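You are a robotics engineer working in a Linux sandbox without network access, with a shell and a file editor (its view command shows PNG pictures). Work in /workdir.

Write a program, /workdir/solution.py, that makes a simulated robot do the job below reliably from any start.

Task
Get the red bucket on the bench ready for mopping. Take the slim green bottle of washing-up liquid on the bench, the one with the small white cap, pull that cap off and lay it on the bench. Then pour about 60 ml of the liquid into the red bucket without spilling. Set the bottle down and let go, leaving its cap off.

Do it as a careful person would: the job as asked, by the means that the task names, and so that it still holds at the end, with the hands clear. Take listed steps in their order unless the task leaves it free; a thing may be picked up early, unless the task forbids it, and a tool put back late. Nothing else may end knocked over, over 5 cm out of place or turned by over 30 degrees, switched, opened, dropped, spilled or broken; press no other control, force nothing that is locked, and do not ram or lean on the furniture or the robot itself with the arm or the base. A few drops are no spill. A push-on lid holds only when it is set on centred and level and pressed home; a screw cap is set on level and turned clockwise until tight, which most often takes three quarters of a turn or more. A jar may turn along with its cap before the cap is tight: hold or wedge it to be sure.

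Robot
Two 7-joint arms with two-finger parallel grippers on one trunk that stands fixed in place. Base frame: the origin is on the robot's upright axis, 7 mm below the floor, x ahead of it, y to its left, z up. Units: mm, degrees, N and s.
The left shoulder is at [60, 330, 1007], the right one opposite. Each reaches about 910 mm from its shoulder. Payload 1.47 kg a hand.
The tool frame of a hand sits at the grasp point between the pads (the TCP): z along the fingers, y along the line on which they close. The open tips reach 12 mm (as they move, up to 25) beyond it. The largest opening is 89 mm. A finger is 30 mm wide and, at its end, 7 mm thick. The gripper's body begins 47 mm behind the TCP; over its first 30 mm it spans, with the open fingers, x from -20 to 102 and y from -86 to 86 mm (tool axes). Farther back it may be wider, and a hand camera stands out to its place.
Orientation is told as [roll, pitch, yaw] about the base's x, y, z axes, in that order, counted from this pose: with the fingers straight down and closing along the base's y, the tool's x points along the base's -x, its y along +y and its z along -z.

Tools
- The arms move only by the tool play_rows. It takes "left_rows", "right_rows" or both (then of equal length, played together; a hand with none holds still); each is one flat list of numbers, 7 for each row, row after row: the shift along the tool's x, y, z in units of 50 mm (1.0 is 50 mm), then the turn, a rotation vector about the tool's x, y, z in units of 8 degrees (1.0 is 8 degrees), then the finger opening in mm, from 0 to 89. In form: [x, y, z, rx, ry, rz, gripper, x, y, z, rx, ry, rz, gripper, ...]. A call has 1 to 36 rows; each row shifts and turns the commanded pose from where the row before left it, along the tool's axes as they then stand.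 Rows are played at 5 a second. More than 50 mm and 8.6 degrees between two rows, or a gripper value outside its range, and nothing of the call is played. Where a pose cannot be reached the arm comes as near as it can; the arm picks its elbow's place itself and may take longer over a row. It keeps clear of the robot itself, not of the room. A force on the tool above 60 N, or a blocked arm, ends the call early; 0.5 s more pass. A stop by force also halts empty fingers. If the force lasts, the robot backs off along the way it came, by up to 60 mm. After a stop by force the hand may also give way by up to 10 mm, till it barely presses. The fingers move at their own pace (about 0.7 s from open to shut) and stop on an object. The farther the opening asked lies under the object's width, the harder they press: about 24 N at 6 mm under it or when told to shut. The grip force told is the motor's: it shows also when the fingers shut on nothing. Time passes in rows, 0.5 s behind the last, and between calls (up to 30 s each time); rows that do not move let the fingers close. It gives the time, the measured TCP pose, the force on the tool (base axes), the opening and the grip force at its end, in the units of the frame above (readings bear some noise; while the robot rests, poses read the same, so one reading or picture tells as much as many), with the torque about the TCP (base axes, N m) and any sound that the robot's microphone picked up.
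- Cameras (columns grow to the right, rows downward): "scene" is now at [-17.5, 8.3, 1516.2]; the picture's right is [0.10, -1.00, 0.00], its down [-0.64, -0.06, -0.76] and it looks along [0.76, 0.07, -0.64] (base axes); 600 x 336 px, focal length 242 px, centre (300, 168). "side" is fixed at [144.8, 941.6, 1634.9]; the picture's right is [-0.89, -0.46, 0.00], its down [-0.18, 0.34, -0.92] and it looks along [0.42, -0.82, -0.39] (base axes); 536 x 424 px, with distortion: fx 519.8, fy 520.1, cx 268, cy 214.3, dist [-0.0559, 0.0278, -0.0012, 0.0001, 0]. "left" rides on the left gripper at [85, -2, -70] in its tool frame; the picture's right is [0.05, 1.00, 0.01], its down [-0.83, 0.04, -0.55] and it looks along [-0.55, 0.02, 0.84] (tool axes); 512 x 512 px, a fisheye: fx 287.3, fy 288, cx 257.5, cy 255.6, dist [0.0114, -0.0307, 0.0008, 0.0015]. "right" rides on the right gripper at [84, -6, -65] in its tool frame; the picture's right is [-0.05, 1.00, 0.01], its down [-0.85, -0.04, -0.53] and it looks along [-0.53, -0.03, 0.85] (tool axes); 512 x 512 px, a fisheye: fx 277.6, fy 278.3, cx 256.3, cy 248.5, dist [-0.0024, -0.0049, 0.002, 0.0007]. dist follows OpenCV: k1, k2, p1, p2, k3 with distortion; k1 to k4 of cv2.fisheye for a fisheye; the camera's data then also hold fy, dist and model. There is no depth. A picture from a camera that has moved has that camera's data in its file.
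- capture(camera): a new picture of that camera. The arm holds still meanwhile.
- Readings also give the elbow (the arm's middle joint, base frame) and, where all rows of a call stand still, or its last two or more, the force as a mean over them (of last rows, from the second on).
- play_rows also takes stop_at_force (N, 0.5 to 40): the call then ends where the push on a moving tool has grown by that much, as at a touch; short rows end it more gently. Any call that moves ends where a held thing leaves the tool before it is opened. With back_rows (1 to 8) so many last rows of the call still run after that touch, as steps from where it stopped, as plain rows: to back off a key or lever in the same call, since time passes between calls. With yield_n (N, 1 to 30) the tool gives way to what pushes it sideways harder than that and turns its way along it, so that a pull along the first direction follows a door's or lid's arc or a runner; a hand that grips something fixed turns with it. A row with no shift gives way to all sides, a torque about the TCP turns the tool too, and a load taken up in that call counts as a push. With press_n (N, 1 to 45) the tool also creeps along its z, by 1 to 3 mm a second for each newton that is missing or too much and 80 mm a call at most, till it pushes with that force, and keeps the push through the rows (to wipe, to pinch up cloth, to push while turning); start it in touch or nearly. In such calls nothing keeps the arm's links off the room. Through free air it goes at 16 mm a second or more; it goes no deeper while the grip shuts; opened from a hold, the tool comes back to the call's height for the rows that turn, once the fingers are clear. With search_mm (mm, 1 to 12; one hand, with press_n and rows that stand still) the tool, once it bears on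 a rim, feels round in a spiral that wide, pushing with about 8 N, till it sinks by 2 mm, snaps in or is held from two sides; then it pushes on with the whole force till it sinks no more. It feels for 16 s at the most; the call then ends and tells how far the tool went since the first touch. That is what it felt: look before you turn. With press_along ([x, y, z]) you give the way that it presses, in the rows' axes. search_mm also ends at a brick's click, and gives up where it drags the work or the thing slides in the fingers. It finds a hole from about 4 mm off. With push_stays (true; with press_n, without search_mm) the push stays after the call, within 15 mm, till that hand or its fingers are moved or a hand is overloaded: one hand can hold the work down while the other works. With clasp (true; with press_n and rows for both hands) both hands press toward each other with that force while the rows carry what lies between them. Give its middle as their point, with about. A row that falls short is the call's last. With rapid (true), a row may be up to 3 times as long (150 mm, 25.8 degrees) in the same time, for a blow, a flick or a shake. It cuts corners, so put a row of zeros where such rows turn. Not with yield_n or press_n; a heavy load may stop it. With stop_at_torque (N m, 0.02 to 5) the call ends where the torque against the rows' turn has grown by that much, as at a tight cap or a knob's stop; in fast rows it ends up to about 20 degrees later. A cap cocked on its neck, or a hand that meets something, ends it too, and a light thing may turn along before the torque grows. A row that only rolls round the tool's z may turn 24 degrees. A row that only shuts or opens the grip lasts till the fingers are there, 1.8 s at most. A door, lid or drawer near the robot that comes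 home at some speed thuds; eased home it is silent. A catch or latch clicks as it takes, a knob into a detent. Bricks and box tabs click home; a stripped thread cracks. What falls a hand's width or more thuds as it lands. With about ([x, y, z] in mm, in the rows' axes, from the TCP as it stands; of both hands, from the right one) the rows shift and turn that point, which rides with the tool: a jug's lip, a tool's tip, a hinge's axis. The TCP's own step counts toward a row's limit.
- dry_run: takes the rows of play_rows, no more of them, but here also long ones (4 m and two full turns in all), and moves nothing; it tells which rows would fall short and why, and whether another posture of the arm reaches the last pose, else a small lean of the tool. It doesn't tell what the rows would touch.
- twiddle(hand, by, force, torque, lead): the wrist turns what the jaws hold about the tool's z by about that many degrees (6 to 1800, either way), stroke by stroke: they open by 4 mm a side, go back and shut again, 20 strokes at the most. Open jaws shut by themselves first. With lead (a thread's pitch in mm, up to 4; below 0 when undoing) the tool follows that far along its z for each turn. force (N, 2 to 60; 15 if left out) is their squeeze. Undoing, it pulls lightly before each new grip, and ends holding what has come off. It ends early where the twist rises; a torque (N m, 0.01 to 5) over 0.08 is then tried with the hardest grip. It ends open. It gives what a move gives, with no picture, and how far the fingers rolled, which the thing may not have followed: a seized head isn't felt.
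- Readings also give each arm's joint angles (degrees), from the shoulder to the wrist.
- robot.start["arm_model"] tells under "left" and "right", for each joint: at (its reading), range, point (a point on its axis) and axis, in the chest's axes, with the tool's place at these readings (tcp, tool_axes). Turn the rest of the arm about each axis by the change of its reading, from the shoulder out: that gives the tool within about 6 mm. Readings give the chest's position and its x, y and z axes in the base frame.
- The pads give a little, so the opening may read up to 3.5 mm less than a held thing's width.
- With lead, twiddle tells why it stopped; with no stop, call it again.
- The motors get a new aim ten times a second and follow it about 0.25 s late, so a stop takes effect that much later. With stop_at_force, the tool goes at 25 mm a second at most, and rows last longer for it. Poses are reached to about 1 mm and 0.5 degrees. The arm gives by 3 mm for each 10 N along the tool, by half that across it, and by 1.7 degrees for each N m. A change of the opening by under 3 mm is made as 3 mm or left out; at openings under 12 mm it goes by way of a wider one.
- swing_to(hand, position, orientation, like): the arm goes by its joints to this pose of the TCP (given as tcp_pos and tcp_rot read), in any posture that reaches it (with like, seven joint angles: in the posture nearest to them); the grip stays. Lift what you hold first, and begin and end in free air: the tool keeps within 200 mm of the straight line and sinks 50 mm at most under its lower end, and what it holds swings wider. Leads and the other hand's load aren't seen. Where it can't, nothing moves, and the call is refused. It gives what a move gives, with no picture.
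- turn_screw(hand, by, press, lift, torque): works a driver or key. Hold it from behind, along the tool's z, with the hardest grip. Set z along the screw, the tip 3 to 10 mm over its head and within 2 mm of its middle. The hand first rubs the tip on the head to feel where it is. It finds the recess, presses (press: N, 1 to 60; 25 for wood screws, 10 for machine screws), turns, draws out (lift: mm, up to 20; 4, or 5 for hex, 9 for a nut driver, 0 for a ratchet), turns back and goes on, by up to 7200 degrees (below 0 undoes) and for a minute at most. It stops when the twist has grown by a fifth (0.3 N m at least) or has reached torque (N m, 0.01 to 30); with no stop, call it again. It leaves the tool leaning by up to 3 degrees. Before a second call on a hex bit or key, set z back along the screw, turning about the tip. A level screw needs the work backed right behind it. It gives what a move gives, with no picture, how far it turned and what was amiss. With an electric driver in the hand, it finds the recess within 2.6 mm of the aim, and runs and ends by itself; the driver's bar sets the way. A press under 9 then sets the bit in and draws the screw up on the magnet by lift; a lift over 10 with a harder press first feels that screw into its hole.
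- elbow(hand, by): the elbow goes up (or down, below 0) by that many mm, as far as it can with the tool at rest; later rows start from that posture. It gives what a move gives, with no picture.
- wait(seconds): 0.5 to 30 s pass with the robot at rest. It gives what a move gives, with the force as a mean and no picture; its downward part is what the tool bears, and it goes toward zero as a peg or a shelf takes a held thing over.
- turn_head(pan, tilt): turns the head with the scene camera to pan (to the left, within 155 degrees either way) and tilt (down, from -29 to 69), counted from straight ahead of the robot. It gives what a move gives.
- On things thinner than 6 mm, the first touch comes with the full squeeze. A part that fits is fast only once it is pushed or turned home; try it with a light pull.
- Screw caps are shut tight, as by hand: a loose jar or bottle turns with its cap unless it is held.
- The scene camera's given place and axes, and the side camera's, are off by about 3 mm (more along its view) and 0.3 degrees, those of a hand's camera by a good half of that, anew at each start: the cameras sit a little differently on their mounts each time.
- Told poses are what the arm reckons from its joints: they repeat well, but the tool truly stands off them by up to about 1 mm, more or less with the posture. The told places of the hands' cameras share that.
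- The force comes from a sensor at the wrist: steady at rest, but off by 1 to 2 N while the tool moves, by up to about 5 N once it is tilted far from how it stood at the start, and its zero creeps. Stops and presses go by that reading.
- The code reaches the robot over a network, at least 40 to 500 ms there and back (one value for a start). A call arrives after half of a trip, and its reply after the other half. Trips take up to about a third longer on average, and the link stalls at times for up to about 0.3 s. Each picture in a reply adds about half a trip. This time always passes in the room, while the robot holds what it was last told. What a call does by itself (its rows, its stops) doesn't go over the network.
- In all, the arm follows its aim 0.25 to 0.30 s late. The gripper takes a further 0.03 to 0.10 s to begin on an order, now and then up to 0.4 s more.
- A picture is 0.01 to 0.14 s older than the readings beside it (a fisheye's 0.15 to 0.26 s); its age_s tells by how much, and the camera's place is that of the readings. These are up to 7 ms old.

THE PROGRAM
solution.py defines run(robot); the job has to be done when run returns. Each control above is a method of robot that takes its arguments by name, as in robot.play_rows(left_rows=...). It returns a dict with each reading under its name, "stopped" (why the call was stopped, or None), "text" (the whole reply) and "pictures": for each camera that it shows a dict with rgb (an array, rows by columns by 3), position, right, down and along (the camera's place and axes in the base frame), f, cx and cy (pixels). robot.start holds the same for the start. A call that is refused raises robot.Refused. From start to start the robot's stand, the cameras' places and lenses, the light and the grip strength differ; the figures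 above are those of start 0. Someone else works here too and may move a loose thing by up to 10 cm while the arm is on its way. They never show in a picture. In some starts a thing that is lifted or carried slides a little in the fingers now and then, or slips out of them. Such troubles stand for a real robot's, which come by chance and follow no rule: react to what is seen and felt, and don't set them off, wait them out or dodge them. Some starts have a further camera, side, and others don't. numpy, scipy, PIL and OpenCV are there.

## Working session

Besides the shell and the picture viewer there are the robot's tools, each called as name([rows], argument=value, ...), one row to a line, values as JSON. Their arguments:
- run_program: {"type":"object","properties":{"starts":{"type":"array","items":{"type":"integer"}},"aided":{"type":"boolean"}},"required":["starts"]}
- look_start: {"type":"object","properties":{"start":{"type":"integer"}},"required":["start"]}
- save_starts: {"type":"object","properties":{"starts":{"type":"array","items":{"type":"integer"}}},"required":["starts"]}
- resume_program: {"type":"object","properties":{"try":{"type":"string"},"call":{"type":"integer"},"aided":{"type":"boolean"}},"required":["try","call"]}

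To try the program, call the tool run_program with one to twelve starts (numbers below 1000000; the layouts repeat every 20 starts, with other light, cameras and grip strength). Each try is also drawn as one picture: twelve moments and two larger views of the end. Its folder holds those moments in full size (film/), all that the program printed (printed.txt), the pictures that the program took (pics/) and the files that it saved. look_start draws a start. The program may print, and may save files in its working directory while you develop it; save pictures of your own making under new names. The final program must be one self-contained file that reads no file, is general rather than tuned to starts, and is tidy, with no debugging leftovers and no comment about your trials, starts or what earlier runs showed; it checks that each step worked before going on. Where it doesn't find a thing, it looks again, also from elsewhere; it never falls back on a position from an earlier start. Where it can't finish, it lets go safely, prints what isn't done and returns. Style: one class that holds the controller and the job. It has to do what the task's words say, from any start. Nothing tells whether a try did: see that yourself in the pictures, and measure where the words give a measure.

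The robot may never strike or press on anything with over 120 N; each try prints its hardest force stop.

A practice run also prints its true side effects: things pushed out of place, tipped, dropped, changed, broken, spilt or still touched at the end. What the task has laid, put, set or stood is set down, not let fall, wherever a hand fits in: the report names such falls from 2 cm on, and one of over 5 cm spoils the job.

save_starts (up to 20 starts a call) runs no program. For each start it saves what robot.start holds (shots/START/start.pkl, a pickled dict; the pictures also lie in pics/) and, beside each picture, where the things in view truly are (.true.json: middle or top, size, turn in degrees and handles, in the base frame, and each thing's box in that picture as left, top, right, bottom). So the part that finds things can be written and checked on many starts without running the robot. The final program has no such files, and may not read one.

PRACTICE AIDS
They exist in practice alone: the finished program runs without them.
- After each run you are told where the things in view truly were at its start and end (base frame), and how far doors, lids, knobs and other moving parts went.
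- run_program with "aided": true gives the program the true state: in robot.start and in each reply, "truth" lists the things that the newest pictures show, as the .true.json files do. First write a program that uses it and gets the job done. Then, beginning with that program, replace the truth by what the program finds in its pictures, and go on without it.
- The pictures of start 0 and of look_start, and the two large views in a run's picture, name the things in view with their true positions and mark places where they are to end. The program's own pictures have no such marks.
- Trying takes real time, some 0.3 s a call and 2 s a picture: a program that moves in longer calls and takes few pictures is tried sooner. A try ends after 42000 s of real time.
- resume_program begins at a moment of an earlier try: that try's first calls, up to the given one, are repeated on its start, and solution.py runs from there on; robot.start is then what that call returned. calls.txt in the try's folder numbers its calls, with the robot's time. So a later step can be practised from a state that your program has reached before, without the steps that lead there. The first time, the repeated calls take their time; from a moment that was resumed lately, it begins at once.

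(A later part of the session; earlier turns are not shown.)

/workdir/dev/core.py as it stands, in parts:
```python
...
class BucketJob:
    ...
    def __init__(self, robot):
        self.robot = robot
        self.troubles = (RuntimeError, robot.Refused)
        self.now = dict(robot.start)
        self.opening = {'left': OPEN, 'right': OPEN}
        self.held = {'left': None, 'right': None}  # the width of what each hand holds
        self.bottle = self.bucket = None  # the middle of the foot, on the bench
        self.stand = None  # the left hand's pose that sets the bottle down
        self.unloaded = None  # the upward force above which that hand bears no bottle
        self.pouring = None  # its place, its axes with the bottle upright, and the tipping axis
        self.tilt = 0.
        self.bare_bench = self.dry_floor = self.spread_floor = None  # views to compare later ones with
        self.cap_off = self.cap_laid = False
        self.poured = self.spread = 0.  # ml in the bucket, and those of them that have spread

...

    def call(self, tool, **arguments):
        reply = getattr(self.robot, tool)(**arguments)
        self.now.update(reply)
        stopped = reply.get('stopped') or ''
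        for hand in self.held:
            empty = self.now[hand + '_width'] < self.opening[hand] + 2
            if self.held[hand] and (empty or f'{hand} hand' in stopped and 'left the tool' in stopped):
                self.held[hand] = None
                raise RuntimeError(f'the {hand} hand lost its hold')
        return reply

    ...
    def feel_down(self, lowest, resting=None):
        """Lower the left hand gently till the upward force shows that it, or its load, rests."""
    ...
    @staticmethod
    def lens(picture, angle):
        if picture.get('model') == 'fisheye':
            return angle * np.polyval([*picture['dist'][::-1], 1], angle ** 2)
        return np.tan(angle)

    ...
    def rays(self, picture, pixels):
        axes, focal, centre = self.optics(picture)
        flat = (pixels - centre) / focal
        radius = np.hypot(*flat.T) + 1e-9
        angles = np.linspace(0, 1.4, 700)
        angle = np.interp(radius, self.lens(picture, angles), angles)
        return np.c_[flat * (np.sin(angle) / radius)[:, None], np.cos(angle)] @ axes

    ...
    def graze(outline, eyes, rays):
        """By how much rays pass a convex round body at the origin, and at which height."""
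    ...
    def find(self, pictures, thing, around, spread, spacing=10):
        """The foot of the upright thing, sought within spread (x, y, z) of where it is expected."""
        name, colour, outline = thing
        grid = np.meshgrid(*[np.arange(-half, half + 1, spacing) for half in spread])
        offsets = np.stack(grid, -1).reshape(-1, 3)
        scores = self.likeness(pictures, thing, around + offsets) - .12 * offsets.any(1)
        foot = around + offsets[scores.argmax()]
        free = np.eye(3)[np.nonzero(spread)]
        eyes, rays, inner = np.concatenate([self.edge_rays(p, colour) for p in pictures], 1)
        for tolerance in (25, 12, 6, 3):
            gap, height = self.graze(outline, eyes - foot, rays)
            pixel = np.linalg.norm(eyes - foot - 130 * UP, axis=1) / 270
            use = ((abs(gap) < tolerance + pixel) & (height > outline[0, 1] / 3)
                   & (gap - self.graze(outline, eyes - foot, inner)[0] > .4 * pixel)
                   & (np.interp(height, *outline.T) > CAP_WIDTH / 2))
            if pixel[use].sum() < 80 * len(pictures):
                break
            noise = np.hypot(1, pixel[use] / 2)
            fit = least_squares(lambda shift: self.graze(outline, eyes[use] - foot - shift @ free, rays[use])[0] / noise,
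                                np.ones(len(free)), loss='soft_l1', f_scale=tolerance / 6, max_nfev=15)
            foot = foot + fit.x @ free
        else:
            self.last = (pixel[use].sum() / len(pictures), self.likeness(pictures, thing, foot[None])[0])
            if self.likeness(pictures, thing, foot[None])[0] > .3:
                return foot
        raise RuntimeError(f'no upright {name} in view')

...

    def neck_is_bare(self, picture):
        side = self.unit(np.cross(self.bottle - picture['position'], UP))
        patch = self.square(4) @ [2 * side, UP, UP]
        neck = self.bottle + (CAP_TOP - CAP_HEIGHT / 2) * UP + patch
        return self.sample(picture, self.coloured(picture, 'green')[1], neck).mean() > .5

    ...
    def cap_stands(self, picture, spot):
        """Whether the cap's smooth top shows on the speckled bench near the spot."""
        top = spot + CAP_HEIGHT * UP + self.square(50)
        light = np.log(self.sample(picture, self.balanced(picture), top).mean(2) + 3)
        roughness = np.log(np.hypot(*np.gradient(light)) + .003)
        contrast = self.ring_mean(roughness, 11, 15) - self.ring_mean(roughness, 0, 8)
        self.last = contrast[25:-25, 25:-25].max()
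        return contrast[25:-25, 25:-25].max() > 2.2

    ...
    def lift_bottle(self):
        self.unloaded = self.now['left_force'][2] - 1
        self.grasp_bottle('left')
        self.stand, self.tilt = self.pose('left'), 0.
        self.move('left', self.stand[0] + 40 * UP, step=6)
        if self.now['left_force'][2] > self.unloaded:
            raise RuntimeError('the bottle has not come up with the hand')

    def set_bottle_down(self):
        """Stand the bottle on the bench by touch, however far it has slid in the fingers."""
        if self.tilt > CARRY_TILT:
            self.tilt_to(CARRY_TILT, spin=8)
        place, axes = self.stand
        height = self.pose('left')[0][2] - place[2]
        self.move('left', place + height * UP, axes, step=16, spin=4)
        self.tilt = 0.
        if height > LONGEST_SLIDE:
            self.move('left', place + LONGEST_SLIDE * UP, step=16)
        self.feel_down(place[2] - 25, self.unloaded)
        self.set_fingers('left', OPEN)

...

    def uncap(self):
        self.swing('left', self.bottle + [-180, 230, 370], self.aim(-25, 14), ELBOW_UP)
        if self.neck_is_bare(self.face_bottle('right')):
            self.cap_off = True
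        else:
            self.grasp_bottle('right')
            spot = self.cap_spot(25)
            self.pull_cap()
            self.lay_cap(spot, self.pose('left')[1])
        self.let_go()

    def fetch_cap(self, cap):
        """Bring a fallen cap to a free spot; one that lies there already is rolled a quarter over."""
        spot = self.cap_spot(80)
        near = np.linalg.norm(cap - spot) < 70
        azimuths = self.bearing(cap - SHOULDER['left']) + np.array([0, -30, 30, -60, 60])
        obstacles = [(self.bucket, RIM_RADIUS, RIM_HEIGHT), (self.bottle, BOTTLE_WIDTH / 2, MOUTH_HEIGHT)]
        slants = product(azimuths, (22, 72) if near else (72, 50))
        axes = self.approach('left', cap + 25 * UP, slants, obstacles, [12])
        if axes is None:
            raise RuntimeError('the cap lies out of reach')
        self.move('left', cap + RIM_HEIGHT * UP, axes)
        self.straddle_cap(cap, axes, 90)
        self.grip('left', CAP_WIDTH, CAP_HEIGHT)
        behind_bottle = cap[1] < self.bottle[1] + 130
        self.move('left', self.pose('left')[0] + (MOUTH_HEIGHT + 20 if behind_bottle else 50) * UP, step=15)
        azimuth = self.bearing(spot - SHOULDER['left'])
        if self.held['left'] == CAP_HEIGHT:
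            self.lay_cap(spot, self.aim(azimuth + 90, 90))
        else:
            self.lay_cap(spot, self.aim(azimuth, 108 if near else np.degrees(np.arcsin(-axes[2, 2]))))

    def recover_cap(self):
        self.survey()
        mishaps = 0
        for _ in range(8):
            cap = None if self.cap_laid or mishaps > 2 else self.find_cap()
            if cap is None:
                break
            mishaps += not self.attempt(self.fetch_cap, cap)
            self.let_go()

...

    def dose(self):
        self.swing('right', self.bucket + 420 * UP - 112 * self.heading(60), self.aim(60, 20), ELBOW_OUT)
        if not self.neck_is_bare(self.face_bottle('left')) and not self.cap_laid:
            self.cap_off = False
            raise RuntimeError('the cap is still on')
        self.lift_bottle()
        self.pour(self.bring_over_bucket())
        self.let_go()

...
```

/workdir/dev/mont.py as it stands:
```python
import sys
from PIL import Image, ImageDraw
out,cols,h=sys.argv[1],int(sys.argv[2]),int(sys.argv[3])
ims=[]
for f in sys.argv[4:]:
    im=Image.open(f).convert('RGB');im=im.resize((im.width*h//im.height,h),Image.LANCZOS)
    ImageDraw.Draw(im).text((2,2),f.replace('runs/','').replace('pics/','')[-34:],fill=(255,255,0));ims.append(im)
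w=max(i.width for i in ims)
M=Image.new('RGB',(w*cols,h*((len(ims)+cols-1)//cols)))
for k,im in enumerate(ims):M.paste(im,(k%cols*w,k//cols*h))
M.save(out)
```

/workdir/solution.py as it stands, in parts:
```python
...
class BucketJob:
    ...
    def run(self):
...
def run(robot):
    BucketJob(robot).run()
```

View /workdir/runs/023_start13/film.png

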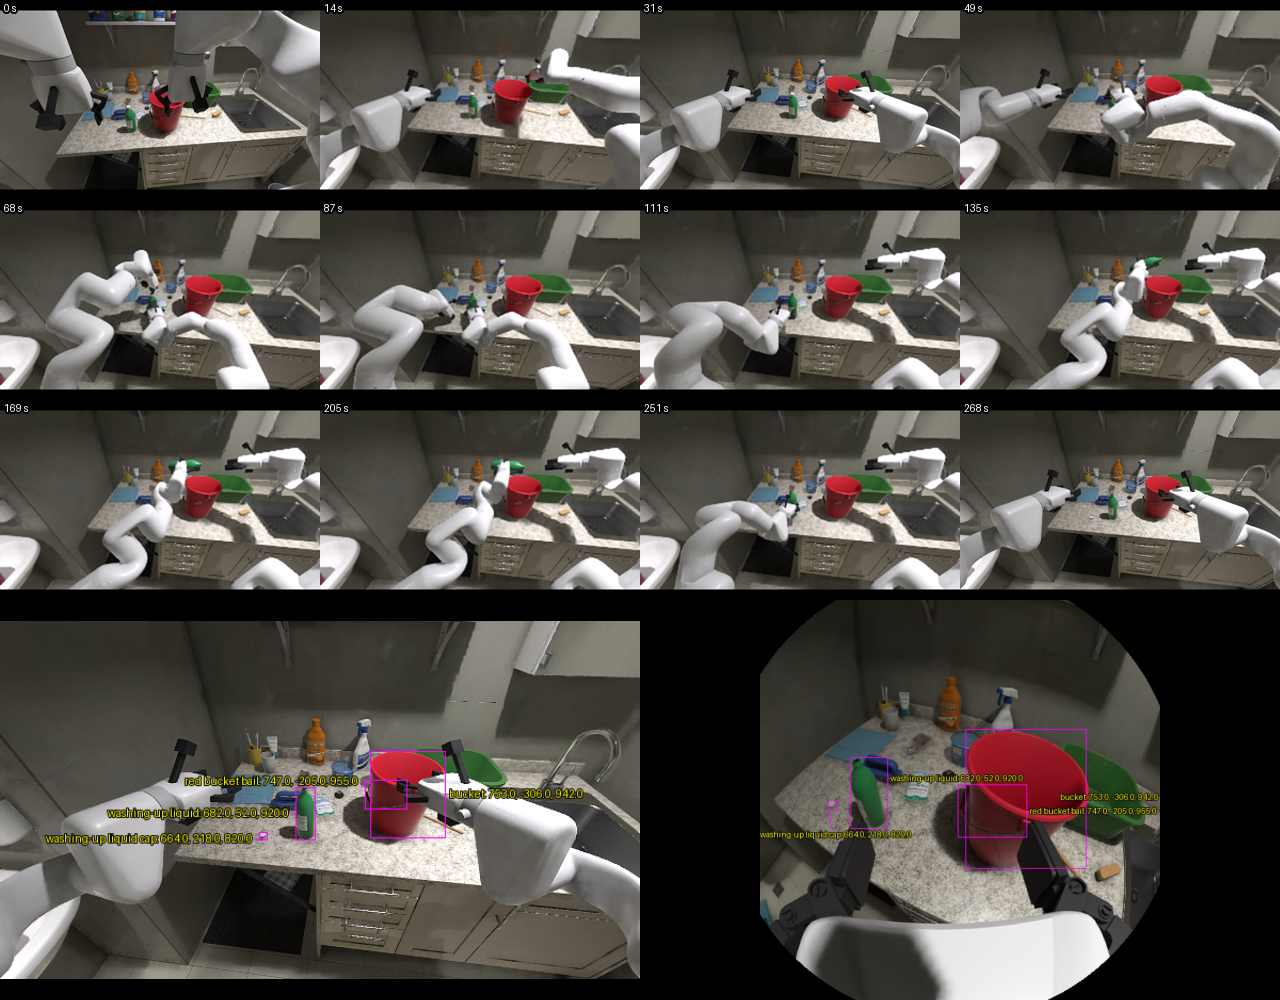

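```bash
cd /workdir/runs; python3 - <<'EOF'
import pickle,glob,numpy as np
for f in sorted(glob.glob('/workdir/runs/016_*/D.pkl')+glob.glob('/workdir/runs/02[1-3]_*/D.pkl')):
    D=pickle.load(open(f,'rb'));C=D['calls']
    i=[k for k,c in enumerate(C) if 'lift_bottle' in c[1] and 'lift_bottle' not in C[k-1][1] and 'grasp' not in C[k-1][1] and 'grip' not in C[k-1][1]]
    j=[k for k,c in enumerate(C) if 'set_bottle_down/set_fingers' in c[1]]
    m=[k for k,c in enumerate(C) if 'set_bottle_down/move' in c[1]]
    l=[k for k,c in enumerate(C) if 'lift_bottle/move' in c[1]]
    if i and j:
        b=C[i[-1]-1][4]['left_force'][2];F=lambda k:round(C[k][4]['left_force'][2]-b,1)
        print(f[14:-6],'lifted',F(l[-1]),'after pour',F(m[-1]),'feel',[F(k) for k in range(m[-1]+1,j[-1])],'released',F(j[-1]))
EOF
```

```text
016_start101 lifted -2.9 after pour -2.1 feel [0.3, 2.2] released 0.2
016_start102 lifted -3.8 after pour -3.1 feel [-3.1, -1.3, 1.4] released -0.5
016_start103 lifted -3.6 after pour -3.0 feel [-3.6, -0.5, 1.4] released -0.1
016_start104 lifted -3.0 after pour -2.1 feel [-2.1, -0.4, 2.5] released 0.3
016_start105 lifted -3.6 after pour -2.1 feel [-2.3, -0.1, 2.0] released 0.3
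016_start110 lifted -3.8 after pour -3.0 feel [-2.9, -0.5, 1.8] released -0.2
016_start112 lifted -3.1 after pour -2.3 feel [-2.2, 0.1, 2.4] released 0.4
016_start113 lifted -3.3 after pour -1.9 feel [0.3, 2.3] released 0.3
016_start119 lifted -3.5 after pour -2.8 feel [-0.5, 1.8] released -0.1
016_start120 lifted -2.8 after pour -2.7 feel [-0.5, 1.6] released 0.0
021_start107 lifted -3.3 after pour -2.9 feel [-3.3, -0.3, 1.8] released -0.1
021_start110 lifted -3.5 after pour -2.7 feel [-2.7, -0.5, 2.0] released -0.2
021_start113 lifted -2.9 after pour -2.3 feel [-2.2, 0.1, 1.8] released 0.4
021_start119 lifted -3.1 after pour -2.2 feel [-2.5, 0.0, 2.2] released 0.5
021_start120 lifted -3.2 after pour -2.3 feel [-2.6, -0.4, 1.3] released -0.2
022_start0 lifted -3.4 after pour -2.7 feel [-2.6, -0.2, 2.8] released 0.1
022_start103 lifted -4.3 after pour -3.6 feel [-3.8, -1.5, 0.7] released -1.3
022_start104 lifted -3.3 after pour -2.1 feel [-2.2, -0.1, 2.7] released 0.2
022_start38 lifted -3.3 after pour -3.4 feel [-1.4, 0.8] released 0.1
023_start105 lifted -3.6 after pour -3.1 feel [-3.8, -1.1, 0.9] released -0.2
023_start13 lifted -3.2 after pour -2.5 feel [-2.5, -1.2, 1.8] released 0.0
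023_start38 lifted -3.9 after pour -3.1 feel [-3.1, -0.3, 1.7] released 0.0
```

```bash
cd /workdir/dev; python3 - <<'EOF'
s=open('core.py').read()
def rep(a,b,n=1):
    global s
    assert s.count(a)==n,(a,s.count(a))
    s=s.replace(a,b)
rep("self.unloaded = None  # the upward force above which that hand bears no bottle","self.unloaded = None  # the upward force that this hand reads when it bears no bottle")
rep("self.unloaded = self.now['left_force'][2] - 1","self.unloaded = self.now['left_force'][2]")
rep("self.now['left_force'][2] > self.unloaded:","self.now['left_force'][2] > self.unloaded - 1:")
rep("self.feel_down(place[2] - 25, self.unloaded)","self.feel_down(place[2] - 25, self.unloaded - .5)")
rep("contrast[25:-25, 25:-25].max() > 2.2","contrast[25:-25, 25:-25].max() > 2.05")
rep('''            fit = least_squares(lambda shift: self.graze(outline, eyes[use] - foot - shift @ free, rays[use])[0] / noise,
                                np.ones(len(free)), loss='soft_l1', f_scale=tolerance / 6, max_nfev=15)
''','''            fit = least_squares(
                lambda shift: self.graze(outline, eyes[use] - foot - shift @ free, rays[use])[0] / noise,
                np.ones(len(free)), loss='soft_l1', f_scale=tolerance / 6, max_nfev=15)
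''')
rep("self.troubles = (RuntimeError, robot.Refused)","self.troubles = (RuntimeError, ValueError, robot.Refused)")
def doc(sig,text): rep(sig+'\n',sig+'\n        """'+text+'"""\n')
doc("    def call(self, tool, **arguments):","Use a control, keep its readings and notice when a held thing is gone.")
doc("    def lens(picture, angle):","How far from the centre, in focal lengths, a ray at this angle to the axis shows.")
doc("    def neck_is_bare(self, picture):","Whether the green neck shows where the cap would sit.")
doc("    def uncap(self):","Steady the bottle with the right hand while the left pulls the cap off and lays it down.")
doc("    def recover_cap(self):","Look for a cap that fell or toppled, and lay it down again till it stands.")
doc("    def dose(self):","Pour with the left hand while the right hand's camera looks into the bucket.")
rep("behind_bottle = cap[1]","past_bottle = cap[1]");rep("if behind_bottle else","if past_bottle else")
open('core.py','w').write(s)
EOF
grep -v "self.last = " core.py > ../solution.py; python3 -m py_compile ../solution.py; cp ../solution.py final_a.py
```

```text
(no output)
```

run_program(starts=[3100,41201,5302,64403,7504,86605,9706,108807,11908,123009,13110,145211])

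```text
start 3100: the program ran to its end; ended at 283 s after 124 calls; force stops 0; side effects: none; picture: runs/024_start3100/film.png
truly, at the start (base frame, mm): washing-up liquid middle [688.0, 131.0, 935.0], turned 5.0 degrees; bucket middle [734.0, -136.0, 957.0], turned 16.0 degrees
truly, at the end (base frame, mm): washing-up liquid middle [688.0, 129.0, 935.0], turned 4.0 degrees; bucket middle [734.0, -136.0, 957.0], turned 16.0 degrees; red bucket bail middle [707.0, -39.0, 970.0], turned to -0.0 degrees (shut 0.0, open 264.0); washing-up liquid cap middle [663.0, 298.0, 835.0], turned 4.0 degrees
truly, parts that move: red bucket bail turns from 0 (shut) to 264 (open) degrees: -0 at the start, -0 to -0 on the way, -0 at the end; top bench drawer slides from 0 (shut) to 475 (open) mm: 0 at the start, 0 to 0 on the way, 0 at the end; second bench drawer slides from 0 (shut) to 475 (open) mm: 0 at the start, 0 to 0 on the way, 0 at the end; spray bottle trigger turns from 0 (shut) to 20 (open) degrees: -0 at the start, -0 to -0 on the way, -0 at the end
Poured about 61 ml.

start 41201: the program ran to its end; ended at 284 s after 147 calls; force stops 0; side effects: none; picture: runs/024_start41201/film.png
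truly, at the start (base frame, mm): washing-up liquid middle [680.0, 109.0, 918.0], turned 7.0 degrees; bucket middle [698.0, -188.0, 941.0], turned -2.0 degrees
truly, at the end (base frame, mm): washing-up liquid middle [690.0, 101.0, 918.0], turned 5.0 degrees; bucket middle [698.0, -188.0, 941.0], turned -2.0 degrees; red bucket bail middle [701.0, -87.0, 953.0], turned to -0.0 degrees (shut 0.0, open 264.0); washing-up liquid cap middle [656.0, 273.0, 818.0], turned 4.0 degrees
truly, parts that move: red bucket bail turns from 0 (shut) to 264 (open) degrees: -0 at the start, -0 to -0 on the way, -0 at the end; top bench drawer slides from 0 (shut) to 475 (open) mm: 0 at the start, 0 to 0 on the way, 0 at the end; second bench drawer slides from 0 (shut) to 475 (open) mm: 0 at the start, 0 to 0 on the way, 0 at the end; spray bottle trigger turns from 0 (shut) to 20 (open) degrees: -0 at the start, -0 to -0 on the way, -0 at the end
Trouble: the bottle has slid too far in the fingers
Poured about 62 ml.

start 5302: the program ran to its end; ended at 302 s after 124 calls; force stops 0; side effects: none; picture: runs/024_start5302/film.png
truly, at the start (base frame, mm): washing-up liquid middle [701.0, 97.0, 921.0], turned 1.0 degrees; bucket middle [722.0, -169.0, 943.0], turned 9.0 degrees
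truly, at the end (base frame, mm): washing-up liquid middle [699.0, 95.0, 921.0], turned 6.0 degrees; bucket middle [722.0, -169.0, 943.0], turned 9.0 degrees; red bucket bail middle [705.0, -70.0, 956.0], turned to -0.0 degrees (shut 0.0, open 264.0); washing-up liquid cap middle [676.0, 261.0, 821.0], turned 0.0 degrees
truly, parts that move: red bucket bail turns from 0 (shut) to 264 (open) degrees: -0 at the start, -0 to -0 on the way, -0 at the end; top bench drawer slides from 0 (shut) to 475 (open) mm: 0 at the start, 0 to 0 on the way, 0 at the end; second bench drawer slides from 0 (shut) to 475 (open) mm: 0 at the start, 0 to 0 on the way, 0 at the end; spray bottle trigger turns from 0 (shut) to 20 (open) degrees: -0 at the start, -0 to -0 on the way, -0 at the end
Poured about 62 ml.

start 64403: the program ran to its end; ended at 246 s after 122 calls; force stops 0; side effects: none; picture: runs/024_start64403/film.png
truly, at the start (base frame, mm): washing-up liquid middle [675.0, 213.0, 930.0], turned -8.0 degrees; bucket middle [754.0, -33.0, 952.0], turned 15.0 degrees
truly, at the end (base frame, mm): washing-up liquid middle [675.0, 211.0, 930.0], turned -20.0 degrees; bucket middle [754.0, -33.0, 952.0], turned 15.0 degrees; red bucket bail middle [727.0, 65.0, 965.0], turned to -0.0 degrees (shut 0.0, open 264.0); washing-up liquid cap middle [646.0, 380.0, 830.0], turned -12.0 degrees
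truly, parts that move: red bucket bail turns from 0 (shut) to 264 (open) degrees: -0 at the start, -0 to -0 on the way, -0 at the end; top bench drawer slides from 0 (shut) to 475 (open) mm: 0 at the start, 0 to 0 on the way, 0 at the end; second bench drawer slides from 0 (shut) to 475 (open) mm: 0 at the start, 0 to 0 on the way, 0 at the end; spray bottle trigger turns from 0 (shut) to 20 (open) degrees: -0 at the start, -0 to -0 on the way, -0 at the end
Poured about 60 ml.

start 7504: the program ran to its end; ended at 239 s after 121 calls; force stops 0; side effects: none; picture: runs/024_start7504/film.png
truly, at the start (base frame, mm): washing-up liquid middle [649.0, 196.0, 918.0], turned 6.0 degrees; bucket middle [729.0, -63.0, 940.0], turned 24.0 degrees
truly, at the end (base frame, mm): washing-up liquid middle [652.0, 197.0, 918.0], turned 5.0 degrees; bucket middle [729.0, -63.0, 940.0], turned 24.0 degrees; red bucket bail middle [689.0, 29.0, 953.0], turned to -0.0 degrees (shut 0.0, open 264.0); washing-up liquid cap middle [624.0, 364.0, 818.0], turned 7.0 degrees
truly, parts that move: red bucket bail turns from 0 (shut) to 264 (open) degrees: -0 at the start, -0 to -0 on the way, -0 at the end; top bench drawer slides from 0 (shut) to 475 (open) mm: 0 at the start, 0 to 0 on the way, 0 at the end; second bench drawer slides from 0 (shut) to 475 (open) mm: 0 at the start, 0 to 0 on the way, 0 at the end; spray bottle trigger turns from 0 (shut) to 20 (open) degrees: -0 at the start, -0 to -0 on the way, -0 at the end
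Poured about 59 ml.

start 86605: the program ran to its end; ended at 238 s after 122 calls; force stops 0; side effects: none; picture: runs/024_start86605/film.png
truly, at the start (base frame, mm): washing-up liquid middle [741.0, 144.0, 937.0], turned -4.0 degrees; bucket middle [777.0, -100.0, 959.0], turned 11.0 degrees
truly, at the end (base frame, mm): washing-up liquid middle [741.0, 141.0, 937.0], turned -4.0 degrees; bucket middle [777.0, -100.0, 959.0], turned 11.0 degrees; red bucket bail middle [758.0, 0.0, 972.0], turned to -0.0 degrees (shut 0.0, open 264.0); washing-up liquid cap middle [724.0, 311.0, 837.0], turned -2.0 degrees
truly, parts that move: red bucket bail turns from 0 (shut) to 264 (open) degrees: -0 at the start, -0 to -0 on the way, -0 at the end; top bench drawer slides from 0 (shut) to 475 (open) mm: 0 at the start, 0 to 0 on the way, 0 at the end; second bench drawer slides from 0 (shut) to 475 (open) mm: 0 at the start, 0 to 0 on the way, 0 at the end; spray bottle trigger turns from 0 (shut) to 20 (open) degrees: -0 at the start, -0 to -0 on the way, -0 at the end
Poured about 60 ml.

start 9706: the program ran to its end; ended at 258 s after 123 calls; force stops 0; side effects: none; picture: runs/024_start9706/film.png
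truly, at the start (base frame, mm): washing-up liquid middle [697.0, 214.0, 921.0], turned 16.0 degrees; bucket middle [749.0, -63.0, 943.0], turned 5.0 degrees
truly, at the end (base frame, mm): washing-up liquid middle [699.0, 211.0, 921.0], turned 12.0 degrees; bucket middle [749.0, -63.0, 943.0], turned 5.0 degrees; red bucket bail middle [741.0, 38.0, 956.0], turned to -0.0 degrees (shut 0.0, open 264.0)
truly, parts that move: red bucket bail turns from 0 (shut) to 264 (open) degrees: -0 at the start, -0 to -0 on the way, -0 at the end; top bench drawer slides from 0 (shut) to 475 (open) mm: 0 at the start, 0 to 0 on the way, 0 at the end; second bench drawer slides from 0 (shut) to 475 (open) mm: 0 at the start, 0 to 0 on the way, 0 at the end; spray bottle trigger turns from 0 (shut) to 20 (open) degrees: -0 at the start, -0 to -0 on the way, -0 at the end
Poured about 60 ml.

start 108807: the program ran to its end; ended at 280 s after 141 calls; force stops 0; side effects: none; picture: runs/024_start108807/film.png
truly, at the start (base frame, mm): washing-up liquid middle [691.0, 159.0, 922.0], turned 10.0 degrees; bucket middle [726.0, -84.0, 944.0], turned 6.0 degrees
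truly, at the end (base frame, mm): washing-up liquid middle [695.0, 160.0, 922.0], turned 5.0 degrees; bucket middle [726.0, -84.0, 944.0], turned 6.0 degrees; red bucket bail middle [715.0, 16.0, 957.0], turned to -0.0 degrees (shut 0.0, open 264.0); washing-up liquid cap middle [668.0, 325.0, 822.0], turned 3.0 degrees
truly, parts that move: red bucket bail turns from 0 (shut) to 264 (open) degrees: -0 at the start, -0 to -0 on the way, -0 at the end; top bench drawer slides from 0 (shut) to 475 (open) mm: 0 at the start, 0 to 0 on the way, 0 at the end; second bench drawer slides from 0 (shut) to 475 (open) mm: 0 at the start, 0 to 0 on the way, 0 at the end; spray bottle trigger turns from 0 (shut) to 20 (open) degrees: -0 at the start, -0 to -0 on the way, -0 at the end
Trouble: the left hand lost its hold
Poured about 59 ml.

start 11908: the program ran to its end; ended at 226 s after 116 calls; force stops 0; side effects: none; picture: runs/024_start11908/film.png
truly, at the start (base frame, mm): washing-up liquid middle [672.0, 127.0, 924.0], turned 1.0 degrees; bucket middle [755.0, -117.0, 946.0], turned -11.0 degrees
truly, at the end (base frame, mm): washing-up liquid middle [672.0, 133.0, 924.0], turned 2.0 degrees; bucket middle [755.0, -117.0, 946.0], turned -11.0 degrees; washing-up liquid cap middle [646.0, 299.0, 824.0], turned -1.0 degrees; red bucket bail middle [774.0, -17.0, 959.0], turned to -0.0 degrees (shut 0.0, open 264.0)
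truly, parts that move: red bucket bail turns from 0 (shut) to 264 (open) degrees: -0 at the start, -0 to -0 on the way, -0 at the end; top bench drawer slides from 0 (shut) to 475 (open) mm: 0 at the start, 0 to 0 on the way, 0 at the end; second bench drawer slides from 0 (shut) to 475 (open) mm: 0 at the start, 0 to 0 on the way, 0 at the end; spray bottle trigger turns from 0 (shut) to 20 (open) degrees: -0 at the start, -0 to -0 on the way, -0 at the end
Poured about 60 ml.

start 123009: the program ran to its end; ended at 239 s after 120 calls; force stops 0; side effects: none; picture: runs/024_start123009/film.png
truly, at the start (base frame, mm): washing-up liquid middle [683.0, 156.0, 919.0], turned -12.0 degrees; bucket middle [745.0, -79.0, 941.0], turned 13.0 degrees; washing-up liquid cap middle [683.0, 156.0, 1022.0], turned -12.0 degrees
truly, at the end (base frame, mm): washing-up liquid middle [686.0, 150.0, 919.0], turned -20.0 degrees; bucket middle [745.0, -79.0, 941.0], turned 13.0 degrees; red bucket bail middle [722.0, 20.0, 954.0], turned to -0.0 degrees (shut 0.0, open 264.0); washing-up liquid cap middle [657.0, 317.0, 819.0], turned -13.0 degrees
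truly, parts that move: red bucket bail turns from 0 (shut) to 264 (open) degrees: -0 at the start, -0 to -0 on the way, -0 at the end; top bench drawer slides from 0 (shut) to 475 (open) mm: 0 at the start, 0 to 0 on the way, 0 at the end; second bench drawer slides from 0 (shut) to 475 (open) mm: 0 at the start, 0 to 0 on the way, 0 at the end; spray bottle trigger turns from 0 (shut) to 20 (open) degrees: -0 at the start, -0 to -0 on the way, -0 at the end
Poured about 61 ml.

start 13110: the program ran to its end; ended at 240 s after 122 calls; force stops 0; side effects: none; picture: runs/024_start13110/film.png
truly, at the start (base frame, mm): washing-up liquid middle [712.0, 124.0, 921.0], turned -7.0 degrees; bucket middle [769.0, -119.0, 943.0], turned 5.0 degrees
truly, at the end (base frame, mm): washing-up liquid middle [711.0, 119.0, 921.0], turned -11.0 degrees; bucket middle [769.0, -119.0, 943.0], turned 5.0 degrees; red bucket bail middle [760.0, -18.0, 956.0], turned to -0.0 degrees (shut 0.0, open 264.0); washing-up liquid cap middle [685.0, 288.0, 821.0], turned -7.0 degrees
truly, parts that move: red bucket bail turns from 0 (shut) to 264 (open) degrees: -0 at the start, -0 to -0 on the way, -0 at the end; top bench drawer slides from 0 (shut) to 475 (open) mm: 0 at the start, 0 to 0 on the way, 0 at the end; second bench drawer slides from 0 (shut) to 475 (open) mm: 0 at the start, 0 to 0 on the way, 0 at the end; spray bottle trigger turns from 0 (shut) to 20 (open) degrees: -0 at the start, -0 to -0 on the way, -0 at the end
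Poured about 59 ml.

start 145211: the program ran to its end; ended at 284 s after 122 calls; force stops 0; side effects: none; picture: runs/024_start145211/film.png
truly, at the start (base frame, mm): washing-up liquid middle [679.0, 20.0, 928.0], turned -11.0 degrees; bucket middle [732.0, -232.0, 950.0], turned -10.0 degrees
truly, at the end (base frame, mm): washing-up liquid middle [681.0, 18.0, 928.0], turned -19.0 degrees; bucket middle [732.0, -232.0, 950.0], turned -10.0 degrees; red bucket bail middle [750.0, -133.0, 963.0], turned to -0.0 degrees (shut 0.0, open 264.0); washing-up liquid cap middle [651.0, 184.0, 828.0], turned -11.0 degrees
truly, parts that move: red bucket bail turns from 0 (shut) to 264 (open) degrees: -0 at the start, -0 to -0 on the way, -0 at the end; top bench drawer slides from 0 (shut) to 475 (open) mm: 0 at the start, 0 to 0 on the way, 0 at the end; second bench drawer slides from 0 (shut) to 475 (open) mm: 0 at the start, 0 to 0 on the way, 0 at the end; spray bottle trigger turns from 0 (shut) to 20 (open) degrees: -0 at the start, -0 to -0 on the way, -0 at the end
Poured about 64 ml.
```

```bash
cd /workdir; cmp solution.py dev/final_a.py && echo same; python3 - <<'EOF'
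import glob,subprocess
S=[3100,41201,5302,64403,7504,86605,9706,108807,11908,123009,13110,145211]
end=[sorted(glob.glob(f'runs/024_start{s}/pics/*_left.png'))[-1] for s in S]
pud=[sorted(glob.glob(f'runs/024_start{s}/pics/*_right.png'))[-2] for s in S]
subprocess.run(['python3','dev/mont.py','/tmp/end.png','4','400',*end])
subprocess.run(['python3','dev/mont.py','/tmp/pud.png','4','400',*pud])
EOF
```

```text
same
```

View /tmp/end.png

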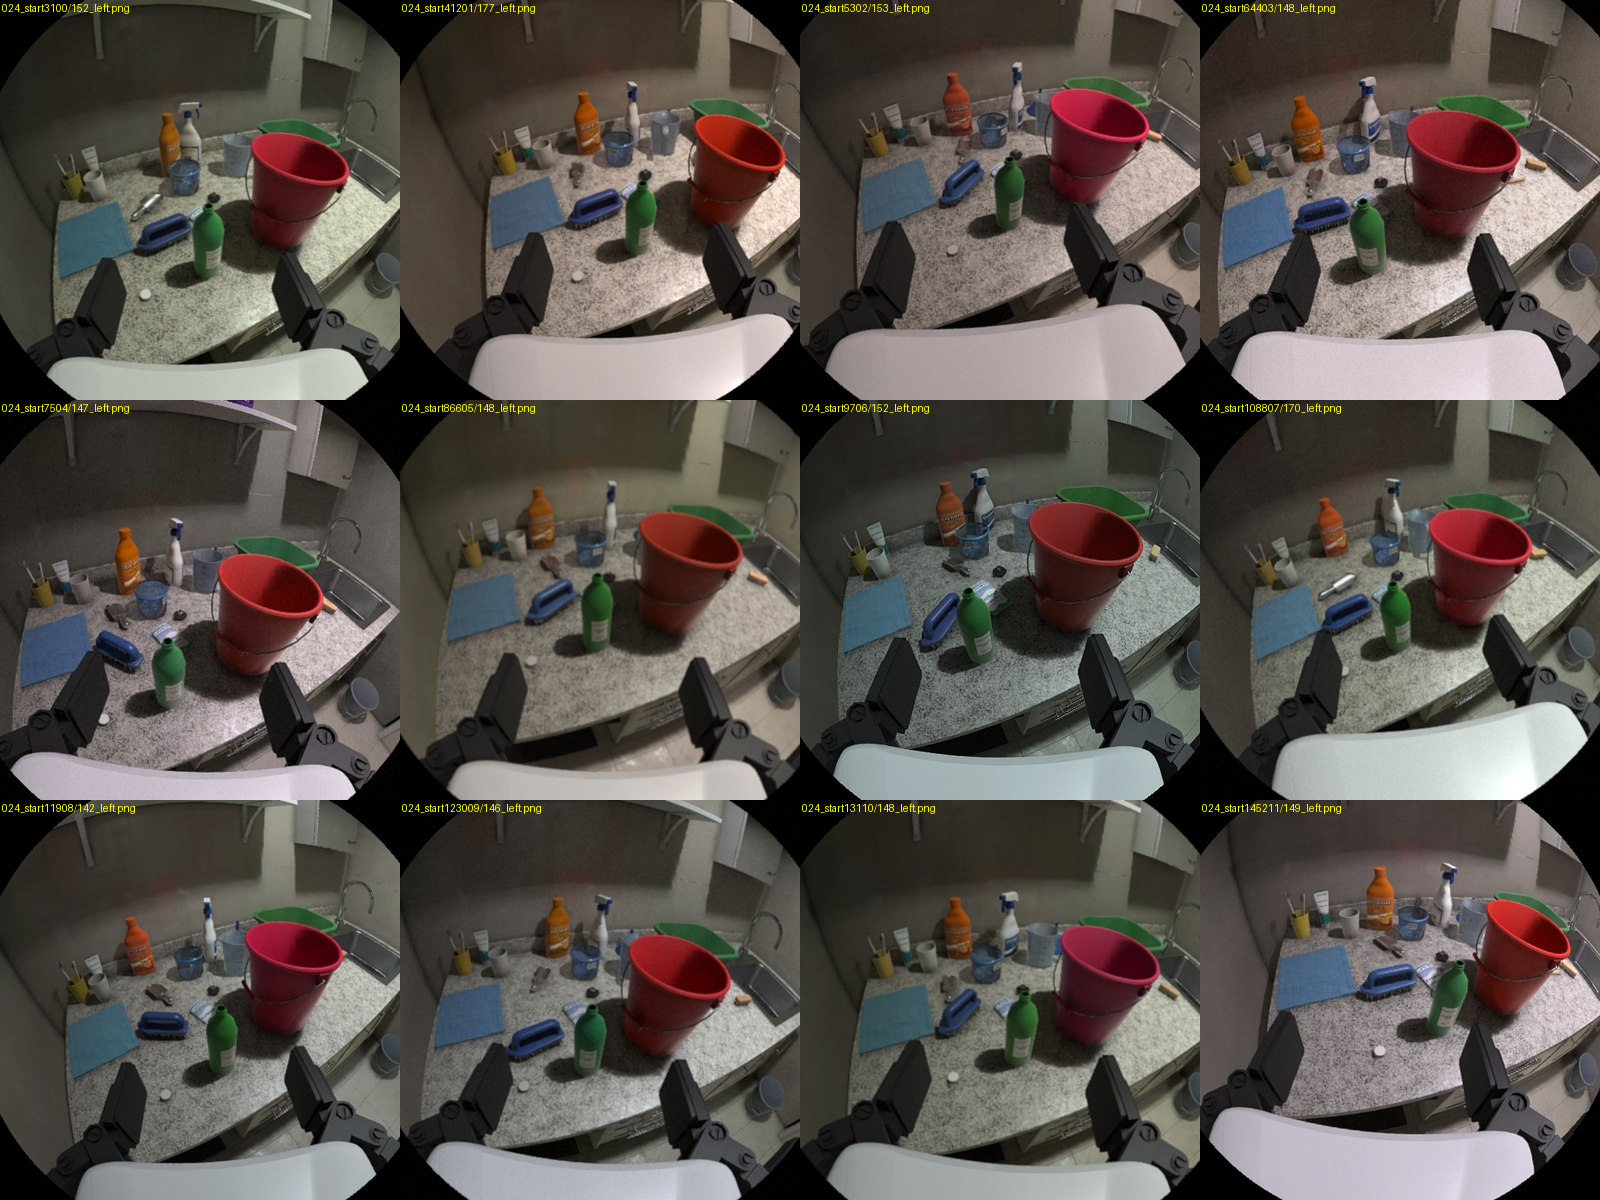

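View /tmp/pud.png

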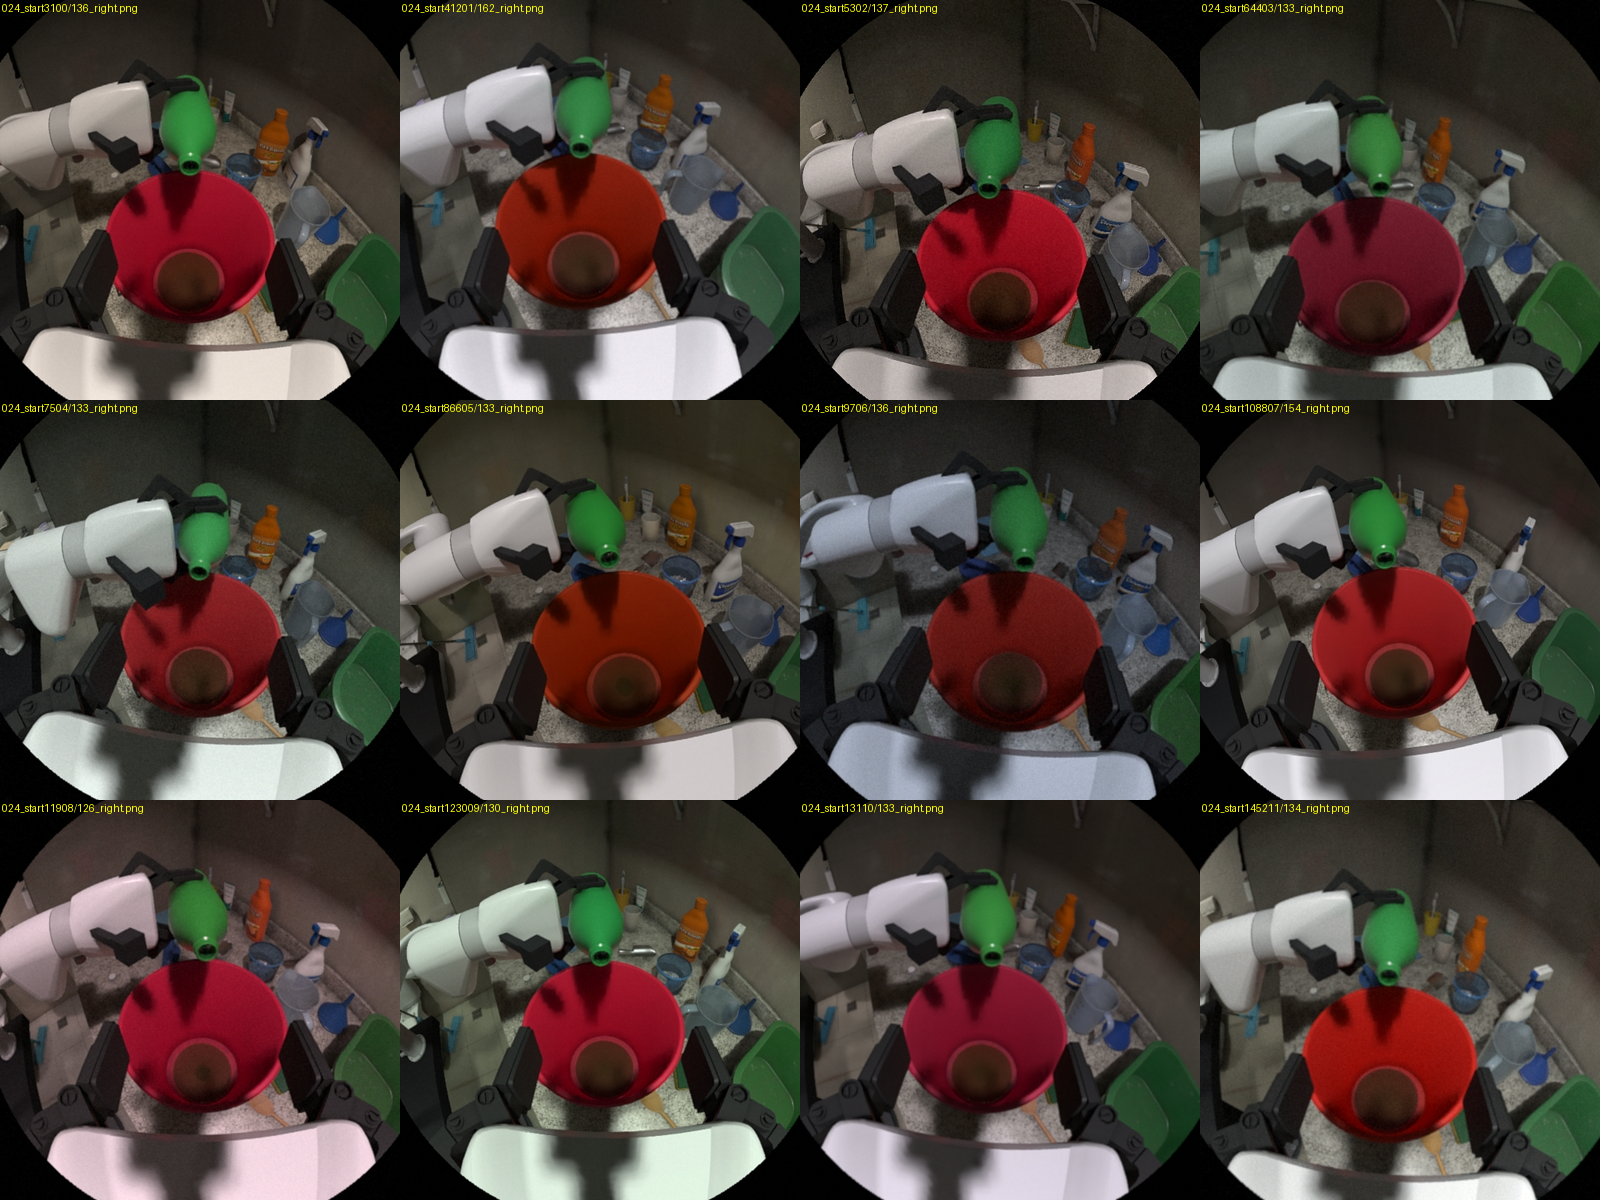

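View /workdir/runs/024_start108807/film.png

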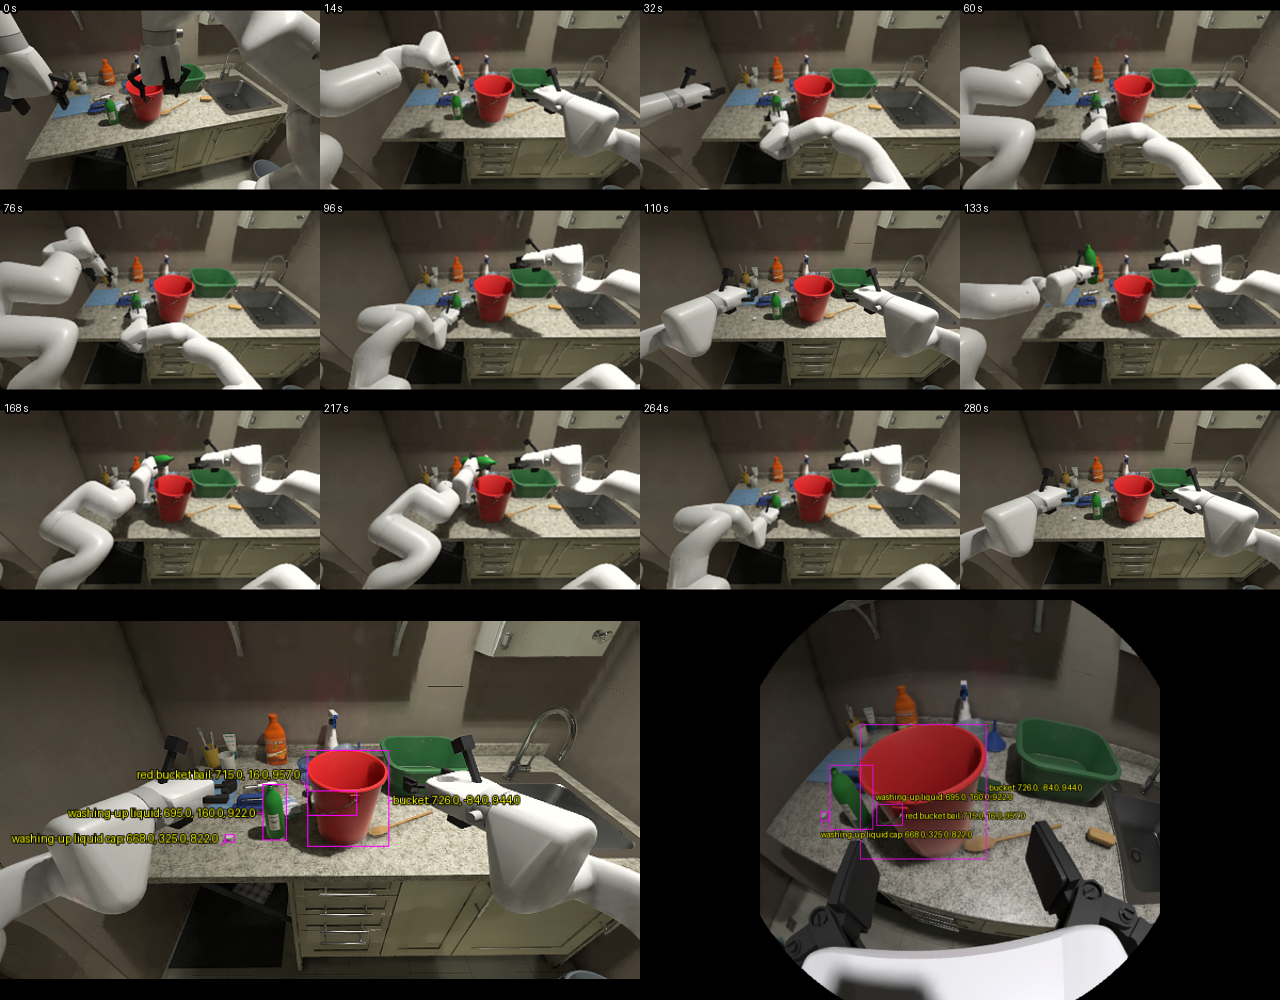

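```bash
cd /workdir; python3 - <<'EOF'
import glob,subprocess
L=sorted(glob.glob('runs/024_start9706/pics/*_left.png'));R=sorted(glob.glob('runs/024_start9706/pics/*_right.png'))
print([f[-12:] for f in L])
subprocess.run(['python3','dev/mont.py','/tmp/m.png','3','512',L[7],R[-2],R[-1]])
EOF
```

```text
['000_left.png', '005_left.png', '011_left.png', '014_left.png', '018_left.png', '023_left.png', '027_left.png', '033_left.png', '057_left.png', '068_left.png', '072_left.png', '075_left.png', '152_left.png']
```

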